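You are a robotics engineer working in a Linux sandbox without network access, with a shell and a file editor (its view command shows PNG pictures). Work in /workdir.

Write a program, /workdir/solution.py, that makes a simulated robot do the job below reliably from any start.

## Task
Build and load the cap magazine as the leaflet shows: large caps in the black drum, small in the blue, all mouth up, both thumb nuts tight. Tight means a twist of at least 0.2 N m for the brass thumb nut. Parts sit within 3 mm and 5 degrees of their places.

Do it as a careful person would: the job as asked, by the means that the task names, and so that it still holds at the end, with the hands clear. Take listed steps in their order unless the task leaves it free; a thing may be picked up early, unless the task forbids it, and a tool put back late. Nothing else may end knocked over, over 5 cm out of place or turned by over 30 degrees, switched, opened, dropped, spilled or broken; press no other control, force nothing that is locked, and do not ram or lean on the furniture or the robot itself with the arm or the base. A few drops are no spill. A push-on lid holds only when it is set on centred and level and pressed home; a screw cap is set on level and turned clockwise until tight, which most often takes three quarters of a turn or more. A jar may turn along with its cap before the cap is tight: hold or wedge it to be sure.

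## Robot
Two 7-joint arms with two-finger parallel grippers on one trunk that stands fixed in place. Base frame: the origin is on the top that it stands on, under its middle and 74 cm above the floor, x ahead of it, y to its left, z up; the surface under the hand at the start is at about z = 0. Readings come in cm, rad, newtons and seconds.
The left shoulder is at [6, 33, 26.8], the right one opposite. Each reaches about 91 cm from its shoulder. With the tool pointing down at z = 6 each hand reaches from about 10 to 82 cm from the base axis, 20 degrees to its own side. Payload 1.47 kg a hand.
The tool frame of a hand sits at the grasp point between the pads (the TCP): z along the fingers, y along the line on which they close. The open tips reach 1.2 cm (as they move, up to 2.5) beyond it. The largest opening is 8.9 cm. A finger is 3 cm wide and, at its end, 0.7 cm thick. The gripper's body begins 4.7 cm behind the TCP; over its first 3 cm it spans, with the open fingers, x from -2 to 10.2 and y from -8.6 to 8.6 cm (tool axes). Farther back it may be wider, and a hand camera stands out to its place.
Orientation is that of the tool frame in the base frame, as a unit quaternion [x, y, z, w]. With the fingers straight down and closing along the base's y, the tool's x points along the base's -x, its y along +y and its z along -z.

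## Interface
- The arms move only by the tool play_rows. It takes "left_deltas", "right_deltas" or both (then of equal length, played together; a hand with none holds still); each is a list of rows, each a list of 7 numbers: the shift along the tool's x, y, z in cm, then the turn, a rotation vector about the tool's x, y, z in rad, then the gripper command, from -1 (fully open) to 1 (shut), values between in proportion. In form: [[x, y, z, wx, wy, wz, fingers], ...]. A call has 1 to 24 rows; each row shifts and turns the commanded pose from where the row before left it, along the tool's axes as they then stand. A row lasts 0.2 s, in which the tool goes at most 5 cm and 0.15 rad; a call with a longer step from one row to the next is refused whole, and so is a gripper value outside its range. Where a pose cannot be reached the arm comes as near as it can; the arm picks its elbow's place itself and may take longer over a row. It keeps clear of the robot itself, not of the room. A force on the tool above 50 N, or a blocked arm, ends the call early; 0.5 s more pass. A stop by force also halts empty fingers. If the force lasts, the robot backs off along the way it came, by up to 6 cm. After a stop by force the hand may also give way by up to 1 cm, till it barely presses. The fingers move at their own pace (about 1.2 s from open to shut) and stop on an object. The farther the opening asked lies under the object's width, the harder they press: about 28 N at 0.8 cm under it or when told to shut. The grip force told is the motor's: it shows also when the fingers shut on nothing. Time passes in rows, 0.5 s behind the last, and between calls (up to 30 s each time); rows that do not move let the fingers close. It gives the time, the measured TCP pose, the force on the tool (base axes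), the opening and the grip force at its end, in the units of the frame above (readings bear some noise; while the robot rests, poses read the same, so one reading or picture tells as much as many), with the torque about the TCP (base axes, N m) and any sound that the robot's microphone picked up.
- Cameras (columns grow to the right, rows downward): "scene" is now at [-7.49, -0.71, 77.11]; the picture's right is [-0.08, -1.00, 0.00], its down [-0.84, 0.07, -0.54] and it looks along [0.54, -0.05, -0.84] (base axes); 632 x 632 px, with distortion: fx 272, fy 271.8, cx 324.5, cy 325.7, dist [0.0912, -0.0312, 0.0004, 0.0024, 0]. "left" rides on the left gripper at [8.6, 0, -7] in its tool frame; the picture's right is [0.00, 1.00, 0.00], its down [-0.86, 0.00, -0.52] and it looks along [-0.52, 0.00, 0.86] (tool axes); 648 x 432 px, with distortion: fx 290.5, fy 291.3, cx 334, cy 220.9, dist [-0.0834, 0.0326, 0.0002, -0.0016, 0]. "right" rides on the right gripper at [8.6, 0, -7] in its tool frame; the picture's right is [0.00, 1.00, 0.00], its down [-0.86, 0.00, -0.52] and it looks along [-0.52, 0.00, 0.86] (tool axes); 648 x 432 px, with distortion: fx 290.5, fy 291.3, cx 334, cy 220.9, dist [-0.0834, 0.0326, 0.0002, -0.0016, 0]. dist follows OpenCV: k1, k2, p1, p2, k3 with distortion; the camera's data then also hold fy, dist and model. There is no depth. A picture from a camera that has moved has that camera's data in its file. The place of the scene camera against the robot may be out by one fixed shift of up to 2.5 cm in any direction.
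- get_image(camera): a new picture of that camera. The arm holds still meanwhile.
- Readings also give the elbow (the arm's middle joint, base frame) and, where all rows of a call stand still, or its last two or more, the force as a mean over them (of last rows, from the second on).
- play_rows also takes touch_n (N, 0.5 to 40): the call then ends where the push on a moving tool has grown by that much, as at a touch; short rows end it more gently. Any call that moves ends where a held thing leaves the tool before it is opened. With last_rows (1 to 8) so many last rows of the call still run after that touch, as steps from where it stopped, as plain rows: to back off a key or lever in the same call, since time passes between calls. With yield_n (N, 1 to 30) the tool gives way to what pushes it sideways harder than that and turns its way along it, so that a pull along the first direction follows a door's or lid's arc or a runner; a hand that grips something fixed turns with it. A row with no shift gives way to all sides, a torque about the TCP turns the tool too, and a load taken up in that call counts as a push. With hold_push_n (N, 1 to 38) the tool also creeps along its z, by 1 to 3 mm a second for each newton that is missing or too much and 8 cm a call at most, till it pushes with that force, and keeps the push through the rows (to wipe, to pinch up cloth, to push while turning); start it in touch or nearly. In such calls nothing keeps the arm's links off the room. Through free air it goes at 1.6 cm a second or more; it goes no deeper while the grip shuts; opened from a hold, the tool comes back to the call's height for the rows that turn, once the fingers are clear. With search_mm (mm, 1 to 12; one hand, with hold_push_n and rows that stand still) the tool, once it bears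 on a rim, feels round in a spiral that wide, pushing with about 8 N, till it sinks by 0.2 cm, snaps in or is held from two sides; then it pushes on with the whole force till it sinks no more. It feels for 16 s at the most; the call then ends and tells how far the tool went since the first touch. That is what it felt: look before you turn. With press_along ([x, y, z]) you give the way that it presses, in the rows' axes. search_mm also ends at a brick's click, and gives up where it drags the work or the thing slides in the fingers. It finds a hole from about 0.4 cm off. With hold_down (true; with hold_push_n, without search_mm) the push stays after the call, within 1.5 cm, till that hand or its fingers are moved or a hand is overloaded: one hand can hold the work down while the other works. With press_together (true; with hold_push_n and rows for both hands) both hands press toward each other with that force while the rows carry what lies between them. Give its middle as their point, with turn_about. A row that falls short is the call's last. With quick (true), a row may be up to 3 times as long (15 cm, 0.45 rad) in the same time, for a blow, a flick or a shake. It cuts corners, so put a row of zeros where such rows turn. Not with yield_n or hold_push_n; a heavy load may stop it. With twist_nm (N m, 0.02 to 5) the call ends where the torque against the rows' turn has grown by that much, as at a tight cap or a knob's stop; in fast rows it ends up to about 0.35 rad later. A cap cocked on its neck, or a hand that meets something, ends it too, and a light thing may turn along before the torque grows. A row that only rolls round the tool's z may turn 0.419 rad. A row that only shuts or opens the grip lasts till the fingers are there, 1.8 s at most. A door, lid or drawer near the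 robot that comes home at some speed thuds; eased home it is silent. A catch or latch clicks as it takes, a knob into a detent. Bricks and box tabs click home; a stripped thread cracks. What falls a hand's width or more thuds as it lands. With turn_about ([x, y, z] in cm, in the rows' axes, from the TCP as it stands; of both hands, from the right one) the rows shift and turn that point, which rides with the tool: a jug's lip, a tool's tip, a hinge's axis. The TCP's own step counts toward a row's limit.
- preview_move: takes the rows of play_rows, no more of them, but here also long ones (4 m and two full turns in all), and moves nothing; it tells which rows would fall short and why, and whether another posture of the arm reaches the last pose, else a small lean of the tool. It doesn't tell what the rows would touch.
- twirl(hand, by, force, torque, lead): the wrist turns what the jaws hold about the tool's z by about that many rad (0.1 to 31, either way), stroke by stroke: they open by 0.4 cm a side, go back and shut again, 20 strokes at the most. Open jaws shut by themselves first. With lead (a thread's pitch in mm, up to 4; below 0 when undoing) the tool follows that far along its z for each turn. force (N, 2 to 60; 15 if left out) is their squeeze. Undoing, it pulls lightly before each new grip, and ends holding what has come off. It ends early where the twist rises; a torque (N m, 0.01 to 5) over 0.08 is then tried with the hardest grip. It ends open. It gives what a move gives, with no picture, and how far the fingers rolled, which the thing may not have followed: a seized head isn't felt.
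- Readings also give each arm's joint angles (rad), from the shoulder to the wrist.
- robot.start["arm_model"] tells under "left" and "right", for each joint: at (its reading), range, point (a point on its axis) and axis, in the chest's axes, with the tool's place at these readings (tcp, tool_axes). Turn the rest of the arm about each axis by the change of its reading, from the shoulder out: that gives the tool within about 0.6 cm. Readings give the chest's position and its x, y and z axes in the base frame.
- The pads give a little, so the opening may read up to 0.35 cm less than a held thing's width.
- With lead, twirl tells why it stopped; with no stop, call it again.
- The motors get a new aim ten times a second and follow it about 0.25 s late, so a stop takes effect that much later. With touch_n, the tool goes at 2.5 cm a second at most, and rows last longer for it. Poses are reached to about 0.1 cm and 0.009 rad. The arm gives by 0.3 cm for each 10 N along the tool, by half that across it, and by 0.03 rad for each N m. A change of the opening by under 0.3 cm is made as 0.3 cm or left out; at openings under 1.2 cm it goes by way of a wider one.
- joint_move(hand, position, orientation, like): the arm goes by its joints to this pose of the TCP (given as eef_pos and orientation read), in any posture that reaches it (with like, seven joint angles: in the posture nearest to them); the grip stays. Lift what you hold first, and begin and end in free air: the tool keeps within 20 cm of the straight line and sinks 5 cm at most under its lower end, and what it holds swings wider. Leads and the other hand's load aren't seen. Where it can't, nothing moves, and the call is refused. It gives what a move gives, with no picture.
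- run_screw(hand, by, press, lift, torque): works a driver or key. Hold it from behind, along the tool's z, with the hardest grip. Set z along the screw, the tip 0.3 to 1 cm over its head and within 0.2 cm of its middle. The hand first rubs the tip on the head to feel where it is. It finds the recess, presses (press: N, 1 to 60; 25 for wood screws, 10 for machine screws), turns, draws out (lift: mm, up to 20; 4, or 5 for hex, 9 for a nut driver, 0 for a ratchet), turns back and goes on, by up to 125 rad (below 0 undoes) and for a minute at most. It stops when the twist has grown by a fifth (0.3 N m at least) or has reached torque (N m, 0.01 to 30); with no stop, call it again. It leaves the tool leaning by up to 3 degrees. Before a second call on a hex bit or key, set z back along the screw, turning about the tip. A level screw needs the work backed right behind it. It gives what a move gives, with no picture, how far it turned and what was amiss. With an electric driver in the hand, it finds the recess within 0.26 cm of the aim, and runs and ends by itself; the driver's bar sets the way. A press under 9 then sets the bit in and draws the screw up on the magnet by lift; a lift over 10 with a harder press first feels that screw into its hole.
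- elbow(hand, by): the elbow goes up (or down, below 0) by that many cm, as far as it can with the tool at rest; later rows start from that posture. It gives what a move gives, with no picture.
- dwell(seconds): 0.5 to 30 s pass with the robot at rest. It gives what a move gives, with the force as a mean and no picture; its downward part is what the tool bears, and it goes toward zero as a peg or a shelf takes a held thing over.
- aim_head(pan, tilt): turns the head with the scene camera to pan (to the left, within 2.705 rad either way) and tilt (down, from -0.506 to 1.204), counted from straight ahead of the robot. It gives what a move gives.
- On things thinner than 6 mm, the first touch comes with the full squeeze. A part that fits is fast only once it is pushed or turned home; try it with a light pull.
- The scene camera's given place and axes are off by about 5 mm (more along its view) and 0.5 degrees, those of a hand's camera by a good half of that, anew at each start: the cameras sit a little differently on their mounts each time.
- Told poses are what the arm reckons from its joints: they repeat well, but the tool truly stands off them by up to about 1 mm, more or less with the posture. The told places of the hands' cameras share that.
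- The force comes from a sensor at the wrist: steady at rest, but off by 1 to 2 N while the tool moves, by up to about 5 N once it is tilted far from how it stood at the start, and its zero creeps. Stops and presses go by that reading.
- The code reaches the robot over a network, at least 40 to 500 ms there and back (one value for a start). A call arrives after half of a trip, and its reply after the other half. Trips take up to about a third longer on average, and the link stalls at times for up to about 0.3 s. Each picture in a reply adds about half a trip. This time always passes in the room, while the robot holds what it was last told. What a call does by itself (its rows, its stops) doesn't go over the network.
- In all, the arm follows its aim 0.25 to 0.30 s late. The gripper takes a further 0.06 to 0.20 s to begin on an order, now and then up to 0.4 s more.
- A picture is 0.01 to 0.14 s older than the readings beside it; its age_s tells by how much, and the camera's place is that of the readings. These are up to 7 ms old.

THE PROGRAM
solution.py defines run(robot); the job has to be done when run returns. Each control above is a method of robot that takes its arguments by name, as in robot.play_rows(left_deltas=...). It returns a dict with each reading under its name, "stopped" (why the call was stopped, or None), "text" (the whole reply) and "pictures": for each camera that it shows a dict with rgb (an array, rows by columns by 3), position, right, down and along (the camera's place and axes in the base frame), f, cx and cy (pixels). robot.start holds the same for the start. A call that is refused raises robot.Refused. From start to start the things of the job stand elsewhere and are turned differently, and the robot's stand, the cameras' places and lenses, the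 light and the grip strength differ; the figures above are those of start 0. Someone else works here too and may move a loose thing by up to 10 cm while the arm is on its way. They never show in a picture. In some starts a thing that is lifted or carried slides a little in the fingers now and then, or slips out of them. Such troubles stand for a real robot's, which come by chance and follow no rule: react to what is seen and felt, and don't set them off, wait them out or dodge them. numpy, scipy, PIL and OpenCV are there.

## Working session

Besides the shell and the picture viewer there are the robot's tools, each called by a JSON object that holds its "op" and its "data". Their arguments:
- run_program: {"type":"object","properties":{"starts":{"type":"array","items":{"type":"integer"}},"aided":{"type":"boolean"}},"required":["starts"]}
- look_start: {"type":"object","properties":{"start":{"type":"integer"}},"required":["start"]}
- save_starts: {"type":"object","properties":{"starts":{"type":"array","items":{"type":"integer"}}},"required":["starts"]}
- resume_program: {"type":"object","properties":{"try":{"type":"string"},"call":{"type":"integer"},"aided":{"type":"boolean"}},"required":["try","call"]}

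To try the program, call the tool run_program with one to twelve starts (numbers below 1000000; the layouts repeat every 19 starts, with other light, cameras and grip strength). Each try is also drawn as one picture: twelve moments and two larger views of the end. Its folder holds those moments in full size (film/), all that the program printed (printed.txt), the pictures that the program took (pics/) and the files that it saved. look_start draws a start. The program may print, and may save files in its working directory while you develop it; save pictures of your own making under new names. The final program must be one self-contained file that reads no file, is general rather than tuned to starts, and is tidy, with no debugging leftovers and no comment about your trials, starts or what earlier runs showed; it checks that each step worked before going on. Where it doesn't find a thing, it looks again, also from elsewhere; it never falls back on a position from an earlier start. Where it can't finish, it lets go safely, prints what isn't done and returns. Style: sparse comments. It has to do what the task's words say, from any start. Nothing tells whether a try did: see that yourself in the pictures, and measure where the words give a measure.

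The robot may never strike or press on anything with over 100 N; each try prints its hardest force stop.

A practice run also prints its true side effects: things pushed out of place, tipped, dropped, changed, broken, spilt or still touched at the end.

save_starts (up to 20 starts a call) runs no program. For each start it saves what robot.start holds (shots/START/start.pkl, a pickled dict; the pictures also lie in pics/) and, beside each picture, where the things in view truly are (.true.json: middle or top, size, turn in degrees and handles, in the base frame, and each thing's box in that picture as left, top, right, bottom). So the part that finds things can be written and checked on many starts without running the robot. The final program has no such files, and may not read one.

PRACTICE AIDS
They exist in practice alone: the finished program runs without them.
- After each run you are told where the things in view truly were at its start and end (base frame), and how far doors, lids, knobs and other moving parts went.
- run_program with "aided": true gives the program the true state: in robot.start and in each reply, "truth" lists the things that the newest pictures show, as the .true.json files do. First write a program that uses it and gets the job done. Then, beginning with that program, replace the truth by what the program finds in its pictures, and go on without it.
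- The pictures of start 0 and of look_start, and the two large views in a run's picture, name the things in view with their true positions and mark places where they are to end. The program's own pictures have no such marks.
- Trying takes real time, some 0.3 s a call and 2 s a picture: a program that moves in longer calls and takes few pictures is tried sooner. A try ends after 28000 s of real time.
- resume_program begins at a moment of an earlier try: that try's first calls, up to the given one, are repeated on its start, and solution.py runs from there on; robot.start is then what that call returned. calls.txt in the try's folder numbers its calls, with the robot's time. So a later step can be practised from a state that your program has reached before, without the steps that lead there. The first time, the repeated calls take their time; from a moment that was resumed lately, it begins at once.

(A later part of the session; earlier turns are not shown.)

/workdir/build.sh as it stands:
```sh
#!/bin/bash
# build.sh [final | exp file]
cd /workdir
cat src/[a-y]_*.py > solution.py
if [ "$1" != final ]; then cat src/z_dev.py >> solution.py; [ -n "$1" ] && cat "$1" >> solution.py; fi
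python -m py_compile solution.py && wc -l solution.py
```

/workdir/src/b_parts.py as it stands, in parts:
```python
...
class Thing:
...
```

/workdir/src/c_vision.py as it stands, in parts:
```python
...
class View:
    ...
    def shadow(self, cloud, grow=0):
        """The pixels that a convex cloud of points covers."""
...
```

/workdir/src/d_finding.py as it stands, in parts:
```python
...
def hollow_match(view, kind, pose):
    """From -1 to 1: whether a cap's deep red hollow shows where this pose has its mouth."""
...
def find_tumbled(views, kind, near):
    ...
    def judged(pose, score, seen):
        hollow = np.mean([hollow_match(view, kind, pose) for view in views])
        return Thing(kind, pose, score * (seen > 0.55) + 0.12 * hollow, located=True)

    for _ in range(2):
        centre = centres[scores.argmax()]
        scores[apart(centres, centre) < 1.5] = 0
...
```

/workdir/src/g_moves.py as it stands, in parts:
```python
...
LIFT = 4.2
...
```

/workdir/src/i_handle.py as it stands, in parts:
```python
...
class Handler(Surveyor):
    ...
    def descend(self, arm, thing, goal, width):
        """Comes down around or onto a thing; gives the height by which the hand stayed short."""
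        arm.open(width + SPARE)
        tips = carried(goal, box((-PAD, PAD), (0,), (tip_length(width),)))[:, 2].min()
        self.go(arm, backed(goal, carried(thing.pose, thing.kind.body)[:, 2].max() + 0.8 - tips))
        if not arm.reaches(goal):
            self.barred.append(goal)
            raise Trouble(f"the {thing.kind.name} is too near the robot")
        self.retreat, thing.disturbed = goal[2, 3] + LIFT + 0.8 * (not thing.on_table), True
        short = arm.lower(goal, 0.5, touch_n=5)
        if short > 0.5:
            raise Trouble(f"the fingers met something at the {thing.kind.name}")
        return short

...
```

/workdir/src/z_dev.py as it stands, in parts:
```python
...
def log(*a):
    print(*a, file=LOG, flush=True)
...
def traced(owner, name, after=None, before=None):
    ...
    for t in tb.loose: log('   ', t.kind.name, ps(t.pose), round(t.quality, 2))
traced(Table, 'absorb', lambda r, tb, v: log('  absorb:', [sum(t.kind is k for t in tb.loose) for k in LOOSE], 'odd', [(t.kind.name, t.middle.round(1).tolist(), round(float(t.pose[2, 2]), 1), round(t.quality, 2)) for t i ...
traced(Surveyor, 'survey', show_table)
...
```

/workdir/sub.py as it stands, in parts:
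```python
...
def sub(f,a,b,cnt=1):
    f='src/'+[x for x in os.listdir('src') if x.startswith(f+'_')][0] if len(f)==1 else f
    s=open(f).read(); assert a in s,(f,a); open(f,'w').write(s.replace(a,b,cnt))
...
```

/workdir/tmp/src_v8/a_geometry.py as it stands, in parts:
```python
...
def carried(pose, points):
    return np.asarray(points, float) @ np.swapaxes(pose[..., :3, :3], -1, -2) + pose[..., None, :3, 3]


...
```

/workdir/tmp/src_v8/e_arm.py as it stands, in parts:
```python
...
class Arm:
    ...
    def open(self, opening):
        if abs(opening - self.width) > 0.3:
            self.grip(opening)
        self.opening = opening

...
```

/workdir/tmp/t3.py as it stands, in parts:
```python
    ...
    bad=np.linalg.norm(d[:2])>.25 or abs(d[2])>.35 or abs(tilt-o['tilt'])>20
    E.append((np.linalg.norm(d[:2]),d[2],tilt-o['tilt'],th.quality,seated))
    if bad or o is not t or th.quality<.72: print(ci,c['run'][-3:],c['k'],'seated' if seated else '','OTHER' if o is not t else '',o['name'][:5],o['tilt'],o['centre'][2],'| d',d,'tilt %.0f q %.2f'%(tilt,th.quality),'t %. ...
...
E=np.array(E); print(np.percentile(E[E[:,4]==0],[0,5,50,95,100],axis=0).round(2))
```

View /workdir/tmp/a1.png

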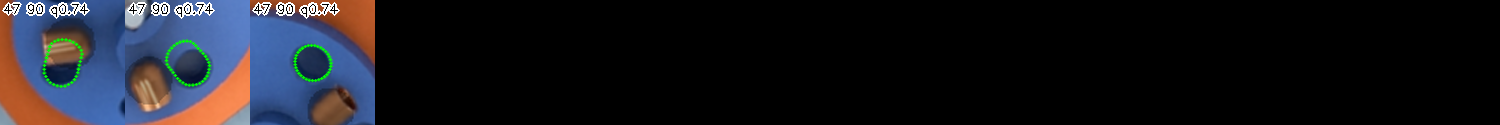

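```bash
cd /workdir; python - <<'E'
s=open('tmp/t3.py').read()
s=s.replace("    E.append(","    print('M',ci,'BAD' if bad else '',round(th.quality,2),[round(float(v.tints['metal'][v.shadow(carried(th.pose,kind.body))&(v.open>0)].mean()),2) for v in V],t['tilt'],t['centre'][2],flush=True)\n    E.append(")
open('tmp/t4.py','w').write(s)
E
(timeout 570 python -u tmp/t4.py 0 > tmp/o1.txt 2>&1 &); timeout 570 python -u tmp/t4.py 1 > tmp/o2.txt 2>&1; sleep 30; grep "^M" tmp/o1.txt tmp/o2.txt | cut -d: -f2 | cut -c1-100
```

```text
M 0  0.91 [0.73, 0.74, 0.71] 0 2.7
M 4  0.87 [0.74, 0.66, 0.78] 51 3.2
M 6  0.69 [0.57, 0.39, 0.64] 90 3.5
M 8  0.79 [0.82, 0.83, 0.85] 90 3.5
M 10  0.89 [0.82, 0.49, 0.82] 0 3.9
M 12  0.91 [0.68, 0.63, 0.64] 0 3.7
M 16  0.94 [0.65, 0.58, 0.69] 8 2.8
M 18  0.89 [0.87, 0.95, 0.89] 41 3.2
M 20  0.86 [0.94, 0.83, 0.54] 0 3.9
M 22  0.78 [0.84, 0.78, 0.97] 109 3.5
M 24  0.9 [0.79, 0.74, 0.73] 1 2.7
M 28  0.96 [0.61, 0.69, 0.65] 11 2.8
M 32  0.85 [0.78, 0.68, 0.71] 40 3.2
M 36  0.88 [0.65, 0.65, 0.68] 0 3.7
M 38 BAD 0.88 [0.59, 0.62, 0.84] 0 3.7
M 40  0.91 [0.67, 0.72, 0.62] 0 2.7
M 44  0.92 [0.71, 0.71, 0.68] 0 2.7
M 48  0.94 [0.7, 0.68, 0.61] 6 2.7
M 52  0.89 [0.66, 0.68, 0.7] 0 2.7
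M 54  0.74 [0.79, 0.78, 0.59] 90 3.7
M 56  0.91 [0.67, 0.66, 0.65] 0 3.7
M 58  0.93 [0.65, 0.71, 0.77] 37 3.1
M 60  0.74 [0.88, 0.54, 0.66] 90 3.5
M 62  0.79 [0.72, 0.82, 0.87] 105 3.4
M 64  0.71 [0.51, 0.54, 0.48] 90 2.0
M 66  0.91 [0.67, 0.66, 0.6] 0 3.7
M 68  0.89 [0.99, 0.48, 0.66] 25 3.0
M 72  0.94 [0.76, 0.72, 0.72] 0 2.7
M 76  0.86 [0.62, 0.62, 0.79] 39 3.1
M 78  0.82 [0.9, 0.89, 0.81] 90 3.7
M 3  0.88 [0.72, 0.45, 0.81] 41 3.1
M 9  0.79 [0.86, 0.95, 0.87] 109 3.5
M 11  0.95 [0.75, 0.79, 0.74] 40 3.1
M 13  0.93 [0.91, 0.73, 0.78] 41 3.2
M 17  0.84 [0.83, 0.79, 0.82] 90 3.5
M 19  0.8 [0.62, 0.64, 0.77] 90 3.5
M 21  0.78 [0.75, 0.76, 0.78] 90 3.5
M 25  0.75 [0.71, 0.76, 0.9] 90 3.5
M 27  0.7 [0.95, 0.9, 0.81] 93 3.5
M 29  0.91 [0.87, 0.68, 0.75] 0 3.9
M 33  0.89 [0.68, 0.61, 0.66] 0 3.7
M 35  0.83 [0.81, 0.59, 0.7] 43 3.1
M 37  0.89 [0.76, 0.71, 0.61] 0 3.9
M 39  0.82 [0.87, 0.95, 0.92] 82 3.7
M 41  0.79 [0.82, 0.84, 0.78] 90 3.5
M 43  0.77 [0.8, 0.82, 0.83] 90 3.5
M 47 BAD 0.75 [0.09, 0.0, 0.0] 90 2.0
M 49  0.89 [0.66, 0.64, 0.64] 44 3.1
M 51  0.89 [0.48, 0.52, 0.92] 28 2.9
M 55  0.78 [0.3, 0.63, 0.96] 0 3.9
M 57  0.77 [0.93, 0.64, 0.34] 0 3.9
M 61  0.79 [0.85, 0.78, 0.92] 91 3.5
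M 63  0.94 [0.91, 0.72, 0.76] 0 5.0
M 69  0.87 [0.7, 0.57, 0.53] 0 3.7
M 71  0.93 [0.68, 0.65, 0.63] 0 3.7
M 73  0.91 [0.67, 0.72, 0.64] 38 3.0
M 75  0.9 [0.65, 0.75, 0.75] 50 3.1
M 79  0.77 [0.78, 0.74, 0.74] 126 3.3
```

```bash
cd /workdir; python - <<'E'
from sub import *
sub('d','''        hollow = np.mean([hollow_match(view, kind, pose) for view in views])
        return Thing(kind, pose, score * (seen > 0.55) + 0.12 * hollow, located=True)
''','''        hollow = np.mean([hollow_match(view, kind, pose) for view in views])
        metal = np.concatenate([shade[view.shadow(carried(pose, kind.body))] for view, shade in shades.items()])
        plausible = seen > 0.55 and metal.mean() > 0.3
        return Thing(kind, pose, score * plausible + 0.12 * hollow, located=True)
''')
E
cat sub.py; grep -n "located" src/*.py
```

```text
import os; os.chdir('/workdir')
def sub(f,a,b,cnt=1):
    f='src/'+[x for x in os.listdir('src') if x.startswith(f+'_')][0] if len(f)==1 else f
    s=open(f).read(); assert a in s,(f,a); open(f,'w').write(s.replace(a,b,cnt))
def cut(f,a,b,new):
    """replace from the start of a up to the start of b"""
    f='src/'+[x for x in os.listdir('src') if x.startswith(f+'_')][0] if len(f)==1 else f
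    s=open(f).read(); i=s.index(a); j=s.index(b,i+1) if b else len(s); open(f,'w').write(s[:i]+new+s[j:])
src/b_parts.py:89:    located: bool = False       # it was fitted to several views at once
src/d_finding.py:220:        return Thing(kind, pose, score * plausible + 0.12 * hollow, located=True)
src/h_survey.py:152:            if kind in CAPS and table.missing([kind], lambda thing: thing.on_table or thing.located):
src/i_handle.py:137:        if thing.on_table or not (thing.kind.period or thing.located):
src/j_job.py:42:        options = [(-20 * (not t.on_table and (t.located or t.kind not in CAPS)), t, planner) for t in parts]
```

```bash
cd /workdir; python - <<'E'
from sub import *
sub('i','''        self.retreat, thing.disturbed = goal[2, 3] + LIFT + 0.8 * (not thing.on_table), True
''','''        self.retreat = goal[2, 3] + LIFT + 0.8 * (not thing.on_table)
        thing.disturbed, thing.located = True, False
''')
sub('z',"traced(Table, 'absorb', lambda r, tb, v: log(","traced(Table, 'absorb', lambda r, tb, v, *a: log(")
E
./build.sh tmp/e_rain.py; timeout 200 python -u tmp/mock.py 5 0.3 2 | cut -c1-300
```

```text
2168 solution.py
5 OK   t=1519 think=93 calls=762 takes=47 rescues=22 slant=2.3 maxcost=16.8 {} [] drops 15
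```

{"op": "run_program", "data": {"starts": [125,126,127,133,134,137,141,142], "aided": true}}

```text
start 125: the program ran to its end; ended at 1529 s after 772 calls; force stops 0; side effects: none; picture: runs/037_start125/film.png
truly, at the start (base frame, cm): black drum middle [47.9, 20.6, 1.3], turned -6.0 degrees; large weld cap middle [42.9, 11.7, 1.0], turned 11.0 degrees; large weld cap middle [20.4, 1.6, 1.0], turned -6.0 degrees; large weld cap middle [13.0, -2.8, 1.0], turned -96.0 degrees; large weld cap middle [20.0, 19.8, 1.0], turned -11.0 degrees; large weld cap middle [36.1, 22.2, 1.0], turned 180.0 degrees; large weld cap middle [20.7, 8.5, 1.0], turned 174.0 degrees; blue drum middle [51.9, -27.7, 1.3], turned -152.0 degrees; small weld cap middle [23.9, -16.4, 0.8], turned -146.0 degrees; small weld cap middle [26.8, 6.9, 0.8], turned 128.0 degrees; small weld cap middle [24.4, -12.0, 0.8], turned -24.0 degrees; small weld cap middle [14.7, -13.1, 0.8], turned -11.0 degrees; small weld cap middle [37.2, -25.0, 0.8], turned 143.0 degrees; small weld cap middle [25.8, -38.6, 0.8], turned -57.0 degrees; clear cover middle [49.5, -2.8, 1.6], turned -77.0 degrees; brass thumb nut middle [14.4, -19.9, 0.9], turned 108.0 degrees
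truly, at the end (base frame, cm): black drum middle [35.0, 2.6, 2.7], turned -29.0 degrees; large weld cap middle [31.8, 4.3, 2.7], turned -163.0 degrees; large weld cap middle [35.0, -1.0, 2.7], turned -67.0 degrees; large weld cap middle [31.9, 0.7, 2.7], turned -76.0 degrees; large weld cap middle [38.1, 4.4, 2.7], turned -71.0 degrees; large weld cap middle [34.9, 6.2, 2.7], turned 32.0 degrees; large weld cap middle [38.1, 0.8, 2.7], turned -167.0 degrees; blue drum middle [35.0, -8.6, 2.7], turned -89.0 degrees; small weld cap middle [34.9, -5.0, 2.7], turned -108.0 degrees; small weld cap middle [31.9, -6.8, 2.7], turned 1.0 degrees; small weld cap middle [38.1, -6.7, 2.7], turned -5.0 degrees; small weld cap middle [31.9, -10.5, 2.7], turned -32.0 degrees; small weld cap middle [38.1, -10.4, 2.7], turned 144.0 degrees; small weld cap middle [35.0, -12.2, 2.7], turned 18.0 degrees; clear cover middle [49.5, -2.8, 1.5], turned -77.0 degrees; brass thumb nut middle [14.4, -19.9, 0.9], turned 108.0 degrees
Not done: 1 x cover not mounted; 2 x thumb nut not mounted. Last trouble: ['scripted drop']
t 1529.3 troubles {'scripted drop': 9, 'the fingers did not close well on a smal': 2}

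start 126: the program ran to its end; ended at 2014 s after 930 calls; force stops 0; side effects: none; picture: runs/037_start126/film.png
truly, at the start (base frame, cm): black drum middle [18.6, 2.7, 1.3], turned -165.0 degrees; large weld cap middle [36.4, 17.0, 1.0], turned 145.0 degrees; large weld cap middle [33.9, 20.4, 1.0], turned -92.0 degrees; large weld cap middle [41.4, 14.0, 1.0], turned -40.0 degrees; large weld cap middle [0.5, 12.3, 1.0], turned -100.0 degrees; large weld cap middle [6.7, 10.6, 1.0], turned 108.0 degrees; large weld cap middle [24.2, 29.9, 1.0], turned -32.0 degrees; blue drum middle [36.3, -22.0, 1.3], turned -83.0 degrees; small weld cap middle [19.3, -9.6, 0.8], turned -67.0 degrees; small weld cap middle [17.9, -5.9, 0.8], turned -175.0 degrees; small weld cap middle [21.5, -16.0, 0.8], turned 177.0 degrees; small weld cap middle [17.9, -13.4, 0.8], turned 100.0 degrees; small weld cap middle [45.5, -25.2, 0.8], turned -6.0 degrees; small weld cap middle [2.6, -24.5, 0.8], turned 125.0 degrees; clear cover middle [42.9, -0.5, 1.6], turned -97.0 degrees; brass thumb nut middle [12.6, -7.7, 0.9], turned -63.0 degrees
truly, at the end (base frame, cm): black drum middle [30.0, 2.6, 2.7], turned -151.0 degrees; large weld cap middle [33.1, 0.7, 2.7], turned 147.0 degrees; large weld cap middle [26.9, 0.8, 2.7], turned -142.0 degrees; large weld cap middle [29.9, -1.0, 2.7], turned -78.0 degrees; large weld cap middle [30.1, 6.2, 2.7], turned -64.0 degrees; large weld cap middle [33.2, 4.3, 2.7], turned 149.0 degrees; large weld cap middle [27.0, 4.4, 2.7], turned 165.0 degrees; blue drum middle [30.0, -8.6, 2.7], turned -90.0 degrees; small weld cap middle [33.1, -6.9, 2.7], turned -84.0 degrees; small weld cap middle [30.1, -5.1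, 2.7], turned -176.0 degrees; small weld cap middle [26.9, -6.9, 2.7], turned 137.0 degrees; small weld cap middle [33.1, -10.4, 2.7], turned 60.0 degrees; small weld cap middle [26.9, -10.4, 2.7], turned 0.0 degrees; small weld cap middle [30.0, -12.2, 2.7], turned -180.0 degrees; clear cover middle [43.0, -0.5, 1.6], turned -97.0 degrees; brass thumb nut middle [12.6, -7.7, 0.9], turned -63.0 degrees
Not done: 1 x cover not mounted; 2 x thumb nut not mounted. Last trouble: ['scripted drop']
t 2014.3 troubles {'there is no free way': 1, 'there is no place to look from': 5, 'scripted drop': 8, 'the fingers did not close well on a larg': 4, 'there is no way to take the large cap': 2}

start 127: the program ran to its end; ended at 1114 s after 628 calls; force stops 0; side effects: none; picture: runs/037_start127/film.png
truly, at the start (base frame, cm): black drum middle [71.5, -15.4, 1.3], turned -26.0 degrees; large weld cap middle [75.5, 21.6, 1.0], turned 26.0 degrees; large weld cap middle [81.7, -0.9, 1.0], turned 142.0 degrees; large weld cap middle [83.3, 20.5, 1.0], turned -82.0 degrees; large weld cap middle [62.4, 12.9, 1.0], turned -169.0 degrees; large weld cap middle [71.5, -0.7, 1.0], turned -151.0 degrees; large weld cap middle [61.2, 20.0, 1.0], turned -9.0 degrees; blue drum middle [29.0, 24.9, 1.3], turned -88.0 degrees; small weld cap middle [45.0, 10.7, 0.8], turned 56.0 degrees; small weld cap middle [18.9, 6.3, 0.8], turned 48.0 degrees; small weld cap middle [41.1, 10.8, 0.8], turned -49.0 degrees; small weld cap middle [62.0, 7.1, 0.8], turned -125.0 degrees; small weld cap middle [36.4, -16.2, 0.8], turned 11.0 degrees; small weld cap middle [45.1, 16.0, 0.8], turned -175.0 degrees; clear cover middle [52.2, -16.4, 1.6], turned 178.0 degrees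; brass thumb nut middle [67.6, 18.8, 0.9], turned 22.0 degrees
truly, at the end (base frame, cm): black drum middle [57.6, 0.0, 2.7], turned -1.0 degrees; large weld cap middle [59.4, -3.1, 2.7], turned -6.0 degrees; large weld cap middle [61.2, -0.1, 2.7], turned 179.0 degrees; large weld cap middle [59.5, 3.1, 2.7], turned -44.0 degrees; large weld cap middle [54.1, 0.0, 2.7], turned 178.0 degrees; large weld cap middle [55.8, -3.1, 2.7], turned -141.0 degrees; large weld cap middle [55.8, 3.1, 2.7], turned 3.0 degrees; blue drum middle [46.4, 0.0, 2.7], turned -120.0 degrees; small weld cap middle [50.1, 0.0, 2.7], turned 60.0 degrees; small weld cap middle [44.6, -3.2, 2.7], turned 59.0 degrees; small weld cap middle [48.3, -3.1, 2.7], turned -61.0 degrees; small weld cap middle [42.8, -0.1, 2.7], turned 1.0 degrees; small weld cap middle [48.3, 3.1, 2.7], turned 31.0 degrees; small weld cap middle [44.6, 3.1, 2.7], turned -28.0 degrees; clear cover middle [61.1, -14.3, 1.6], turned 178.0 degrees; brass thumb nut middle [67.6, 18.8, 0.9], turned 22.0 degrees
Not done: 1 x cover not mounted; 2 x thumb nut not mounted. Last trouble: ['scripted drop']
t 1113.5 troubles {'scripted drop': 8}

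start 133: the program ran to its end; ended at 1306 s after 782 calls; force stops 0; side effects: none; picture: runs/037_start133/film.png
truly, at the start (base frame, cm): black drum middle [20.9, 11.2, 1.3], turned 180.0 degrees; large weld cap middle [45.6, -10.1, 1.0], turned 92.0 degrees; large weld cap middle [22.3, -18.4, 1.0], turned 61.0 degrees; large weld cap middle [41.0, -10.7, 1.0], turned 107.0 degrees; large weld cap middle [13.6, -8.8, 1.0], turned -150.0 degrees; large weld cap middle [22.8, 0.7, 1.0], turned 150.0 degrees; large weld cap middle [53.1, -11.1, 1.0], turned 135.0 degrees; blue drum middle [71.7, 5.2, 1.3], turned 169.0 degrees; small weld cap middle [65.4, -21.9, 0.8], turned 71.0 degrees; small weld cap middle [83.1, 1.7, 0.8], turned 136.0 degrees; small weld cap middle [45.0, -16.3, 0.8], turned -31.0 degrees; small weld cap middle [66.0, -15.6, 0.8], turned -120.0 degrees; small weld cap middle [81.7, -7.4, 0.8], turned 152.0 degrees; small weld cap middle [72.1, -26.7, 0.8], turned 96.0 degrees; clear cover middle [47.7, 14.0, 1.6], turned 8.0 degrees; brass thumb nut middle [36.5, -14.4, 0.9], turned -91.0 degrees
truly, at the end (base frame, cm): black drum middle [42.4, 0.0, 2.7], turned -180.0 degrees; large weld cap middle [44.1, 3.1, 2.7], turned 106.0 degrees; large weld cap middle [40.6, -3.2, 2.7], turned 71.0 degrees; large weld cap middle [44.2, -3.2, 2.7], turned 96.0 degrees; large weld cap middle [40.5, 3.1, 2.7], turned 166.0 degrees; large weld cap middle [38.8, 0.0, 2.7], turned -170.0 degrees; large weld cap middle [46.0, 0.0, 2.7], turned 150.0 degrees; blue drum middle [53.6, 0.0, 2.7], turned 121.0 degrees; small weld cap middle [50.0, 0.0, 2.7], turned 105.0 degrees; small weld cap middle [51.8, 3.1, 2.7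], turned 149.0 degrees; small weld cap middle [51.8, -3.1, 2.7], turned -37.0 degrees; small weld cap middle [57.2, 0.0, 2.7], turned -89.0 degrees; small weld cap middle [55.4, -3.0, 2.7], turned 151.0 degrees; clear cover middle [47.7, 14.0, 1.6], turned 7.0 degrees; brass thumb nut middle [36.5, -14.4, 0.9], turned -91.0 degrees; brass thumb nut middle [47.0, -21.9, 0.9], turned 109.0 degrees
Not done: 1 x cover not mounted; 2 x thumb nut not mounted. Last trouble: ['scripted drop']
t 1305.5 troubles {'scripted drop': 9}

start 134: the program ran to its end; ended at 1695 s after 823 calls; force stops 0; side effects: none; picture: runs/037_start134/film.png
truly, at the start (base frame, cm): black drum middle [40.3, 3.1, 1.3], turned -160.0 degrees; large weld cap middle [11.3, -13.5, 1.0], turned -154.0 degrees; large weld cap middle [37.2, 15.5, 1.0], turned 147.0 degrees; large weld cap middle [7.6, 8.4, 1.0], turned -51.0 degrees; large weld cap middle [12.5, 6.9, 1.0], turned -94.0 degrees; large weld cap middle [30.8, 0.4, 1.0], turned 36.0 degrees; large weld cap middle [26.5, -35.7, 1.0], turned 41.0 degrees; blue drum middle [46.9, -37.0, 1.3], turned -84.0 degrees; small weld cap middle [21.8, -32.8, 0.8], turned -49.0 degrees; small weld cap middle [17.4, -15.3, 0.8], turned 179.0 degrees; small weld cap middle [28.5, -31.6, 0.8], turned 154.0 degrees; small weld cap middle [18.1, -28.4, 0.8], turned -137.0 degrees; small weld cap middle [39.0, -34.8, 0.8], turned 129.0 degrees; clear cover middle [44.6, -17.6, 1.6], turned -95.0 degrees; brass thumb nut middle [16.4, -11.0, 0.9], turned 1.0 degrees; large cap holder middle [23.5, 4.5, 0.8], turned -90.0 degrees
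truly, at the end (base frame, cm): black drum middle [30.0, -12.4, 2.7], turned -149.0 degrees; large weld cap middle [26.9, -14.2, 2.7], turned 171.0 degrees; large weld cap middle [33.1, -10.6, 2.7], turned -112.0 degrees; large weld cap middle [30.0, -8.8, 2.7], turned 118.0 degrees; large weld cap middle [26.9, -10.7, 2.7], turned -106.0 degrees; large weld cap middle [33.2, -14.2, 2.7], turned 21.0 degrees; large weld cap middle [30.1, -16.0, 2.7], turned 116.0 degrees; blue drum middle [30.0, -23.6, 2.7], turned -30.0 degrees; small weld cap middle [26.9, -21.8, 2.7], turned -51.0 degrees; small weld cap middle [33.2, -21.8, 2.7], turned 165.0 degrees; small weld cap middle [26.9, -25.4, 2.7], turned -89.0 degrees; small weld cap middle [30.1, -27.2, 2.7], turned -103.0 degrees; small weld cap middle [33.1, -25.4, 2.7], turned -164.0 degrees; small weld cap middle [30.0, -20.0, 2.7], turned -133.0 degrees; clear cover middle [44.6, -17.6, 1.6], turned -95.0 degrees; brass thumb nut middle [16.4, -11.0, 0.9], turned 1.0 degrees
Not done: 1 x cover not mounted; 2 x thumb nut not mounted. Last trouble: ['stopped in row 3 (right hand): the held thing left the tool; the commanded pose is now the measured one']
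t 1695.0 troubles {'slip': 2, 'scripted drop': 9, 'the fingers did not close well on a larg': 1, 'there is no free way': 2}

start 137: the program ran to its end; ended at 1237 s after 741 calls; force stops 0; side effects: none; picture: runs/037_start137/film.png
truly, at the start (base frame, cm): black drum middle [45.0, 18.3, 1.3], turned -19.0 degrees; large weld cap middle [24.9, 8.1, 1.0], turned 82.0 degrees; large weld cap middle [43.7, 27.2, 1.0], turned -145.0 degrees; large weld cap middle [17.7, 2.7, 1.0], turned 96.0 degrees; large weld cap middle [34.1, 12.0, 1.0], turned -121.0 degrees; large weld cap middle [19.8, -3.8, 1.0], turned -150.0 degrees; large weld cap middle [13.9, 3.2, 1.0], turned 95.0 degrees; blue drum middle [49.1, -24.5, 1.3], turned 65.0 degrees; small weld cap middle [24.4, -11.0, 0.8], turned 160.0 degrees; small weld cap middle [21.1, -15.4, 0.8], turned 58.0 degrees; small weld cap middle [34.4, -37.3, 0.8], turned 61.0 degrees; small weld cap middle [28.3, -15.6, 0.8], turned 97.0 degrees; small weld cap middle [7.3, -17.4, 0.8], turned 43.0 degrees; small weld cap middle [13.2, -15.8, 0.8], turned 41.0 degrees; clear cover middle [49.9, -4.0, 1.6], turned -102.0 degrees; brass thumb nut middle [25.5, -1.4, 0.9], turned 58.0 degrees
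truly, at the end (base frame, cm): black drum middle [35.0, 2.6, 2.7], turned -30.0 degrees; large weld cap middle [31.9, 0.8, 2.7], turned 72.0 degrees; large weld cap middle [38.1, 0.8, 2.7], turned -172.0 degrees; large weld cap middle [38.1, 4.5, 2.7], turned 104.0 degrees; large weld cap middle [31.9, 4.4, 2.7], turned 11.0 degrees; large weld cap middle [35.0, -1.0, 2.7], turned -166.0 degrees; large weld cap middle [35.0, 6.2, 2.7], turned 33.0 degrees; blue drum middle [35.0, -8.6, 2.7], turned 88.0 degrees; small weld cap middle [35.1, -5.0, 2.7], turned 180.0 degrees; small weld cap middle [38.1, -6.9, 2.7], turned 40.0 degrees; small weld cap middle [38.0, -10.6, 2.7], turned 104.0 degrees; small weld cap middle [34.9, -12.2, 2.7], turned 53.0 degrees; clear cover middle [49.9, -4.0, 1.6], turned -102.0 degrees; brass thumb nut middle [25.5, -1.4, 0.9], turned 58.0 degrees; brass thumb nut middle [36.0, -21.5, 0.9], turned 160.0 degrees
Not done: 1 x cover not mounted; 2 x thumb nut not mounted. Last trouble: ['scripted drop']
t 1237.2 troubles {'scripted drop': 10, 'there is no way to take the large cap': 1}

start 141: the program ran to its end; ended at 1643 s after 874 calls; force stops 0; side effects: none; picture: runs/037_start141/film.png
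truly, at the start (base frame, cm): black drum middle [29.5, 19.1, 1.3], turned 121.0 degrees; large weld cap middle [44.6, -10.7, 1.0], turned -9.0 degrees; large weld cap middle [44.6, 11.2, 1.0], turned 166.0 degrees; large weld cap middle [58.1, -17.4, 1.0], turned 80.0 degrees; large weld cap middle [52.9, -12.6, 1.0], turned -16.0 degrees; large weld cap middle [41.2, 5.2, 1.0], turned -168.0 degrees; large weld cap middle [31.7, -22.2, 1.0], turned -127.0 degrees; blue drum middle [80.1, 10.0, 1.3], turned -159.0 degrees; small weld cap middle [51.6, -7.3, 0.8], turned -94.0 degrees; small weld cap middle [76.6, -20.3, 0.8], turned -81.0 degrees; small weld cap middle [66.1, -11.9, 0.8], turned -3.0 degrees; small weld cap middle [71.3, -14.1, 0.8], turned 52.0 degrees; small weld cap middle [73.8, -21.3, 0.8], turned 0.0 degrees; small weld cap middle [60.9, -13.6, 0.8], turned 10.0 degrees; clear cover middle [59.0, 12.3, 1.6], turned -4.0 degrees; brass thumb nut middle [66.1, -18.6, 0.9], turned -38.0 degrees
truly, at the end (base frame, cm): black drum middle [52.4, 0.0, 2.7], turned 119.0 degrees; large weld cap middle [50.5, -3.0, 2.7], turned -53.0 degrees; large weld cap middle [54.1, -3.1, 2.7], turned -137.0 degrees; large weld cap middle [54.3, 3.1, 2.7], turned 96.0 degrees; large weld cap middle [56.0, -0.1, 2.7], turned -13.0 degrees; large weld cap middle [50.7, 3.1, 2.7], turned -164.0 degrees; large weld cap middle [48.8, 0.1, 2.7], turned -58.0 degrees; blue drum middle [63.6, 0.0, 2.7], turned -120.0 degrees; small weld cap middle [65.5, 3.2, 2.7], turned -96.0 degrees; small weld cap middle [61.8, -3.1, 2.7], turned -62.0 degrees; small weld cap middle [67.3, 0.0, 2.7], turned 120.0 degrees; small weld cap middle [61.9, 3.2, 2.7], turned 60.0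 degrees; small weld cap middle [65.4, -3.1, 2.7], turned -56.0 degrees; small weld cap middle [60.0, 0.1, 2.7], turned 17.0 degrees; clear cover middle [59.0, 12.3, 1.6], turned -4.0 degrees; brass thumb nut middle [66.1, -18.6, 0.9], turned -38.0 degrees
Not done: 1 x cover not mounted; 2 x thumb nut not mounted. Last trouble: ['scripted drop']
t 1643.2 troubles {'scripted drop': 11, 'the large cap is not where it was': 1, 'there is no free way': 1, 'slip': 2, 'the fingers did not close well on a smal': 1, 'the small cap is not where it was': 2}

start 142: the program ran to its end; ended at 1025 s after 546 calls; force stops 0; side effects: none; picture: runs/037_start142/film.png
truly, at the start (base frame, cm): black drum middle [70.1, -7.3, 1.3], turned -122.0 degrees; large weld cap middle [82.9, 14.6, 1.0], turned 111.0 degrees; large weld cap middle [64.1, -18.8, 1.0], turned -112.0 degrees; large weld cap middle [51.5, 23.6, 1.0], turned 19.0 degrees; large weld cap middle [83.4, 8.4, 1.0], turned 86.0 degrees; large weld cap middle [63.2, 8.9, 1.0], turned 108.0 degrees; large weld cap middle [58.8, 14.2, 1.0], turned -89.0 degrees; blue drum middle [25.7, -15.0, 1.3], turned 77.0 degrees; small weld cap middle [66.2, 17.5, 0.8], turned -98.0 degrees; small weld cap middle [32.9, 20.5, 0.8], turned 78.0 degrees; small weld cap middle [44.4, 8.4, 0.8], turned -47.0 degrees; small weld cap middle [39.5, 15.6, 0.8], turned 152.0 degrees; small weld cap middle [47.8, 8.6, 0.8], turned 41.0 degrees; small weld cap middle [16.7, 0.8, 0.8], turned -76.0 degrees; clear cover middle [46.2, -12.6, 1.6], turned -9.0 degrees; brass thumb nut middle [33.0, 28.2, 0.9], turned 62.0 degrees
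truly, at the end (base frame, cm): black drum middle [57.6, 0.0, 2.7], turned -121.0 degrees; large weld cap middle [59.4, -3.2, 2.7], turned 31.0 degrees; large weld cap middle [55.7, -3.1, 2.7], turned -109.0 degrees; large weld cap middle [61.2, 0.0, 2.7], turned -46.0 degrees; large weld cap middle [59.4, 3.0, 2.7], turned 144.0 degrees; large weld cap middle [54.0, 0.0, 2.7], turned -170.0 degrees; large weld cap middle [55.8, 3.1, 2.7], turned -159.0 degrees; blue drum middle [46.4, 0.0, 2.7], turned 60.0 degrees; small weld cap middle [42.9, 0.0, 2.7], turned -120.0 degrees; small weld cap middle [44.7, -3.2, 2.7], turned 61.0 degrees; small weld cap middle [50.1, 0.0, 2.7], turned -138.0 degrees; small weld cap middle [48.2, -3.2, 2.7], turned 160.0 degrees; small weld cap middle [48.2, 3.1, 2.7], turned 30.0 degrees; small weld cap middle [44.6, 3.1, 2.7], turned -94.0 degrees; clear cover middle [46.2, -12.6, 1.6], turned -9.0 degrees; brass thumb nut middle [33.0, 28.2, 0.9], turned 62.0 degrees
Not done: 1 x cover not mounted; 2 x thumb nut not mounted. Last trouble: ['scripted drop']
t 1024.9 troubles {'scripted drop': 9, 'the fingers did not close well on a smal': 1}
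```

```bash
cd /workdir; for r in runs/037*; do echo "== $r"; grep "confirm" $r/log.txt | grep -v "\[\]$" | tail -1 | cut -c1-220; grep -c "BUG" $r/log.txt; grep "stance" $r/log.txt | tail -12 | sed -e 's/.*lean \[[^]]*\] \([0-9.]*\) .*tilt \(.*\)/\1\/\2/' | tr '\n' ' '; echo; done; ls runs/037_start133 runs/037_start133/film
```

```text
== runs/037_start125
  confirm True ['TRUE large weld cap d=[0.02 0.02 0.  ] dyaw 0.0 tilt 0'] [0, 0, 0, 0, 0, 0, 0, 0, 0, 0, 0, 0, 0, 0, 0, 0]
0
0.9/0 1.3/0 0.7/0 0.8/0 0.5/0 0.8/0 1.4/0 0.5/0 0.3/0 0.5/0 0.6/0 0.9/0 
== runs/037_start126
  confirm True ['TRUE large weld cap d=[-0.09  0.11  0.  ] dyaw 0.0 tilt 3'] [0, 0, 0, 3, 0, 0, 0, 0, 0, 0, 0, 0, 0, 0, 0, 0]
0
2.5/3 1.0/0 0.4/0 1.2/0 1.2/0 2.1/0 0.7/0 0.8/0 1.2/0 1.1/0 0.5/0 0.3/0 
== runs/037_start127
  confirm True ['TRUE large weld cap d=[0.12 0.08 0.  ] dyaw 0.0 tilt 0'] [0, 0, 0, 0, 0, 0, 0, 0, 0, 0, 0, 0, 0, 0, 0, 0]
0
0.2/0 0.2/0 0.7/0 0.5/0 0.8/0 0.5/0 0.6/0 0.7/0 1.1/0 1.3/0 0.7/0 1.3/0 
== runs/037_start133
  confirm True ['TRUE large weld cap d=[-0.    0.05  0.  ] dyaw 0.0 tilt 0'] [0, 0, 0, 0, 0, 0, 0, 0, 0, 0, 0, 0, 0, 0, 0, 0]
0
0.4/0 0.6/0 0.2/0 1.0/0 0.9/0 0.4/0 0.5/0 0.4/0 1.8/0 0.7/0 2.0/0 1.0/0 
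== runs/037_start134
  confirm True ['TRUE large weld cap d=[0.08 0.01 0.  ] dyaw 0.0 tilt 0'] [0, 0, 0, 0, 0, 0, 0, 0, 0, 0, 0, 0, 0, 0, 0, 0]
0
0.5/0 0.1/0 0.5/0 0.7/0 1.1/0 1.4/0 0.9/0 1.8/0 1.6/0 0.9/0 1.8/0 0.7/0 
== runs/037_start137
  confirm True ['TRUE large weld cap d=[ 0.11 -0.04  0.  ] dyaw 0.0 tilt 0'] [0, 0, 0, 0, 0, 0, 0, 0, 0, 0, 0, 0, 0, 0, 0, 0]
0
0.4/0 1.3/0 0.5/0 1.2/0 1.2/0 1.2/0 0.4/0 0.9/0 0.9/0 0.6/0 0.2/0 1.1/0 
== runs/037_start141
  confirm True ['TRUE large weld cap d=[-0.04 -0.18  0.  ] dyaw 0.0 tilt 0'] [0, 0, 0, 0, 0, 0, 0, 0, 0, 0, 0, 0, 0, 0, 0, 0]
0
0.9/0 0.9/0 0.4/0 0.5/0 0.5/0 0.5/0 0.5/0 1.8/0 0.6/0 0.7/0 1.3/0 1.4/0 
== runs/037_start142
  confirm True ['TRUE large weld cap d=[0.08 0.08 0.  ] dyaw 0.0 tilt 0'] [0, 0, 0, 0, 0, 0, 0, 0, 0, 0, 0, 0, 0, 0, 0, 0]
0
0.7/0 0.7/0 0.5/0 0.5/0 1.0/0 0.5/0 0.4/0 0.9/0 1.2/0 1.0/0 0.9/0 0.3/0 
runs/037_start133:
calls.txt
film
film.png
log.txt
pics
printed.txt
solution.py
states.pkl

runs/037_start133/film:
00_0s.png
01_37s.png
02_91s.png
03_141s.png
04_199s.png
05_280s.png
06_456s.png
07_633s.png
08_800s.png
09_937s.png
10_1160s.png
11_1306s.png
```

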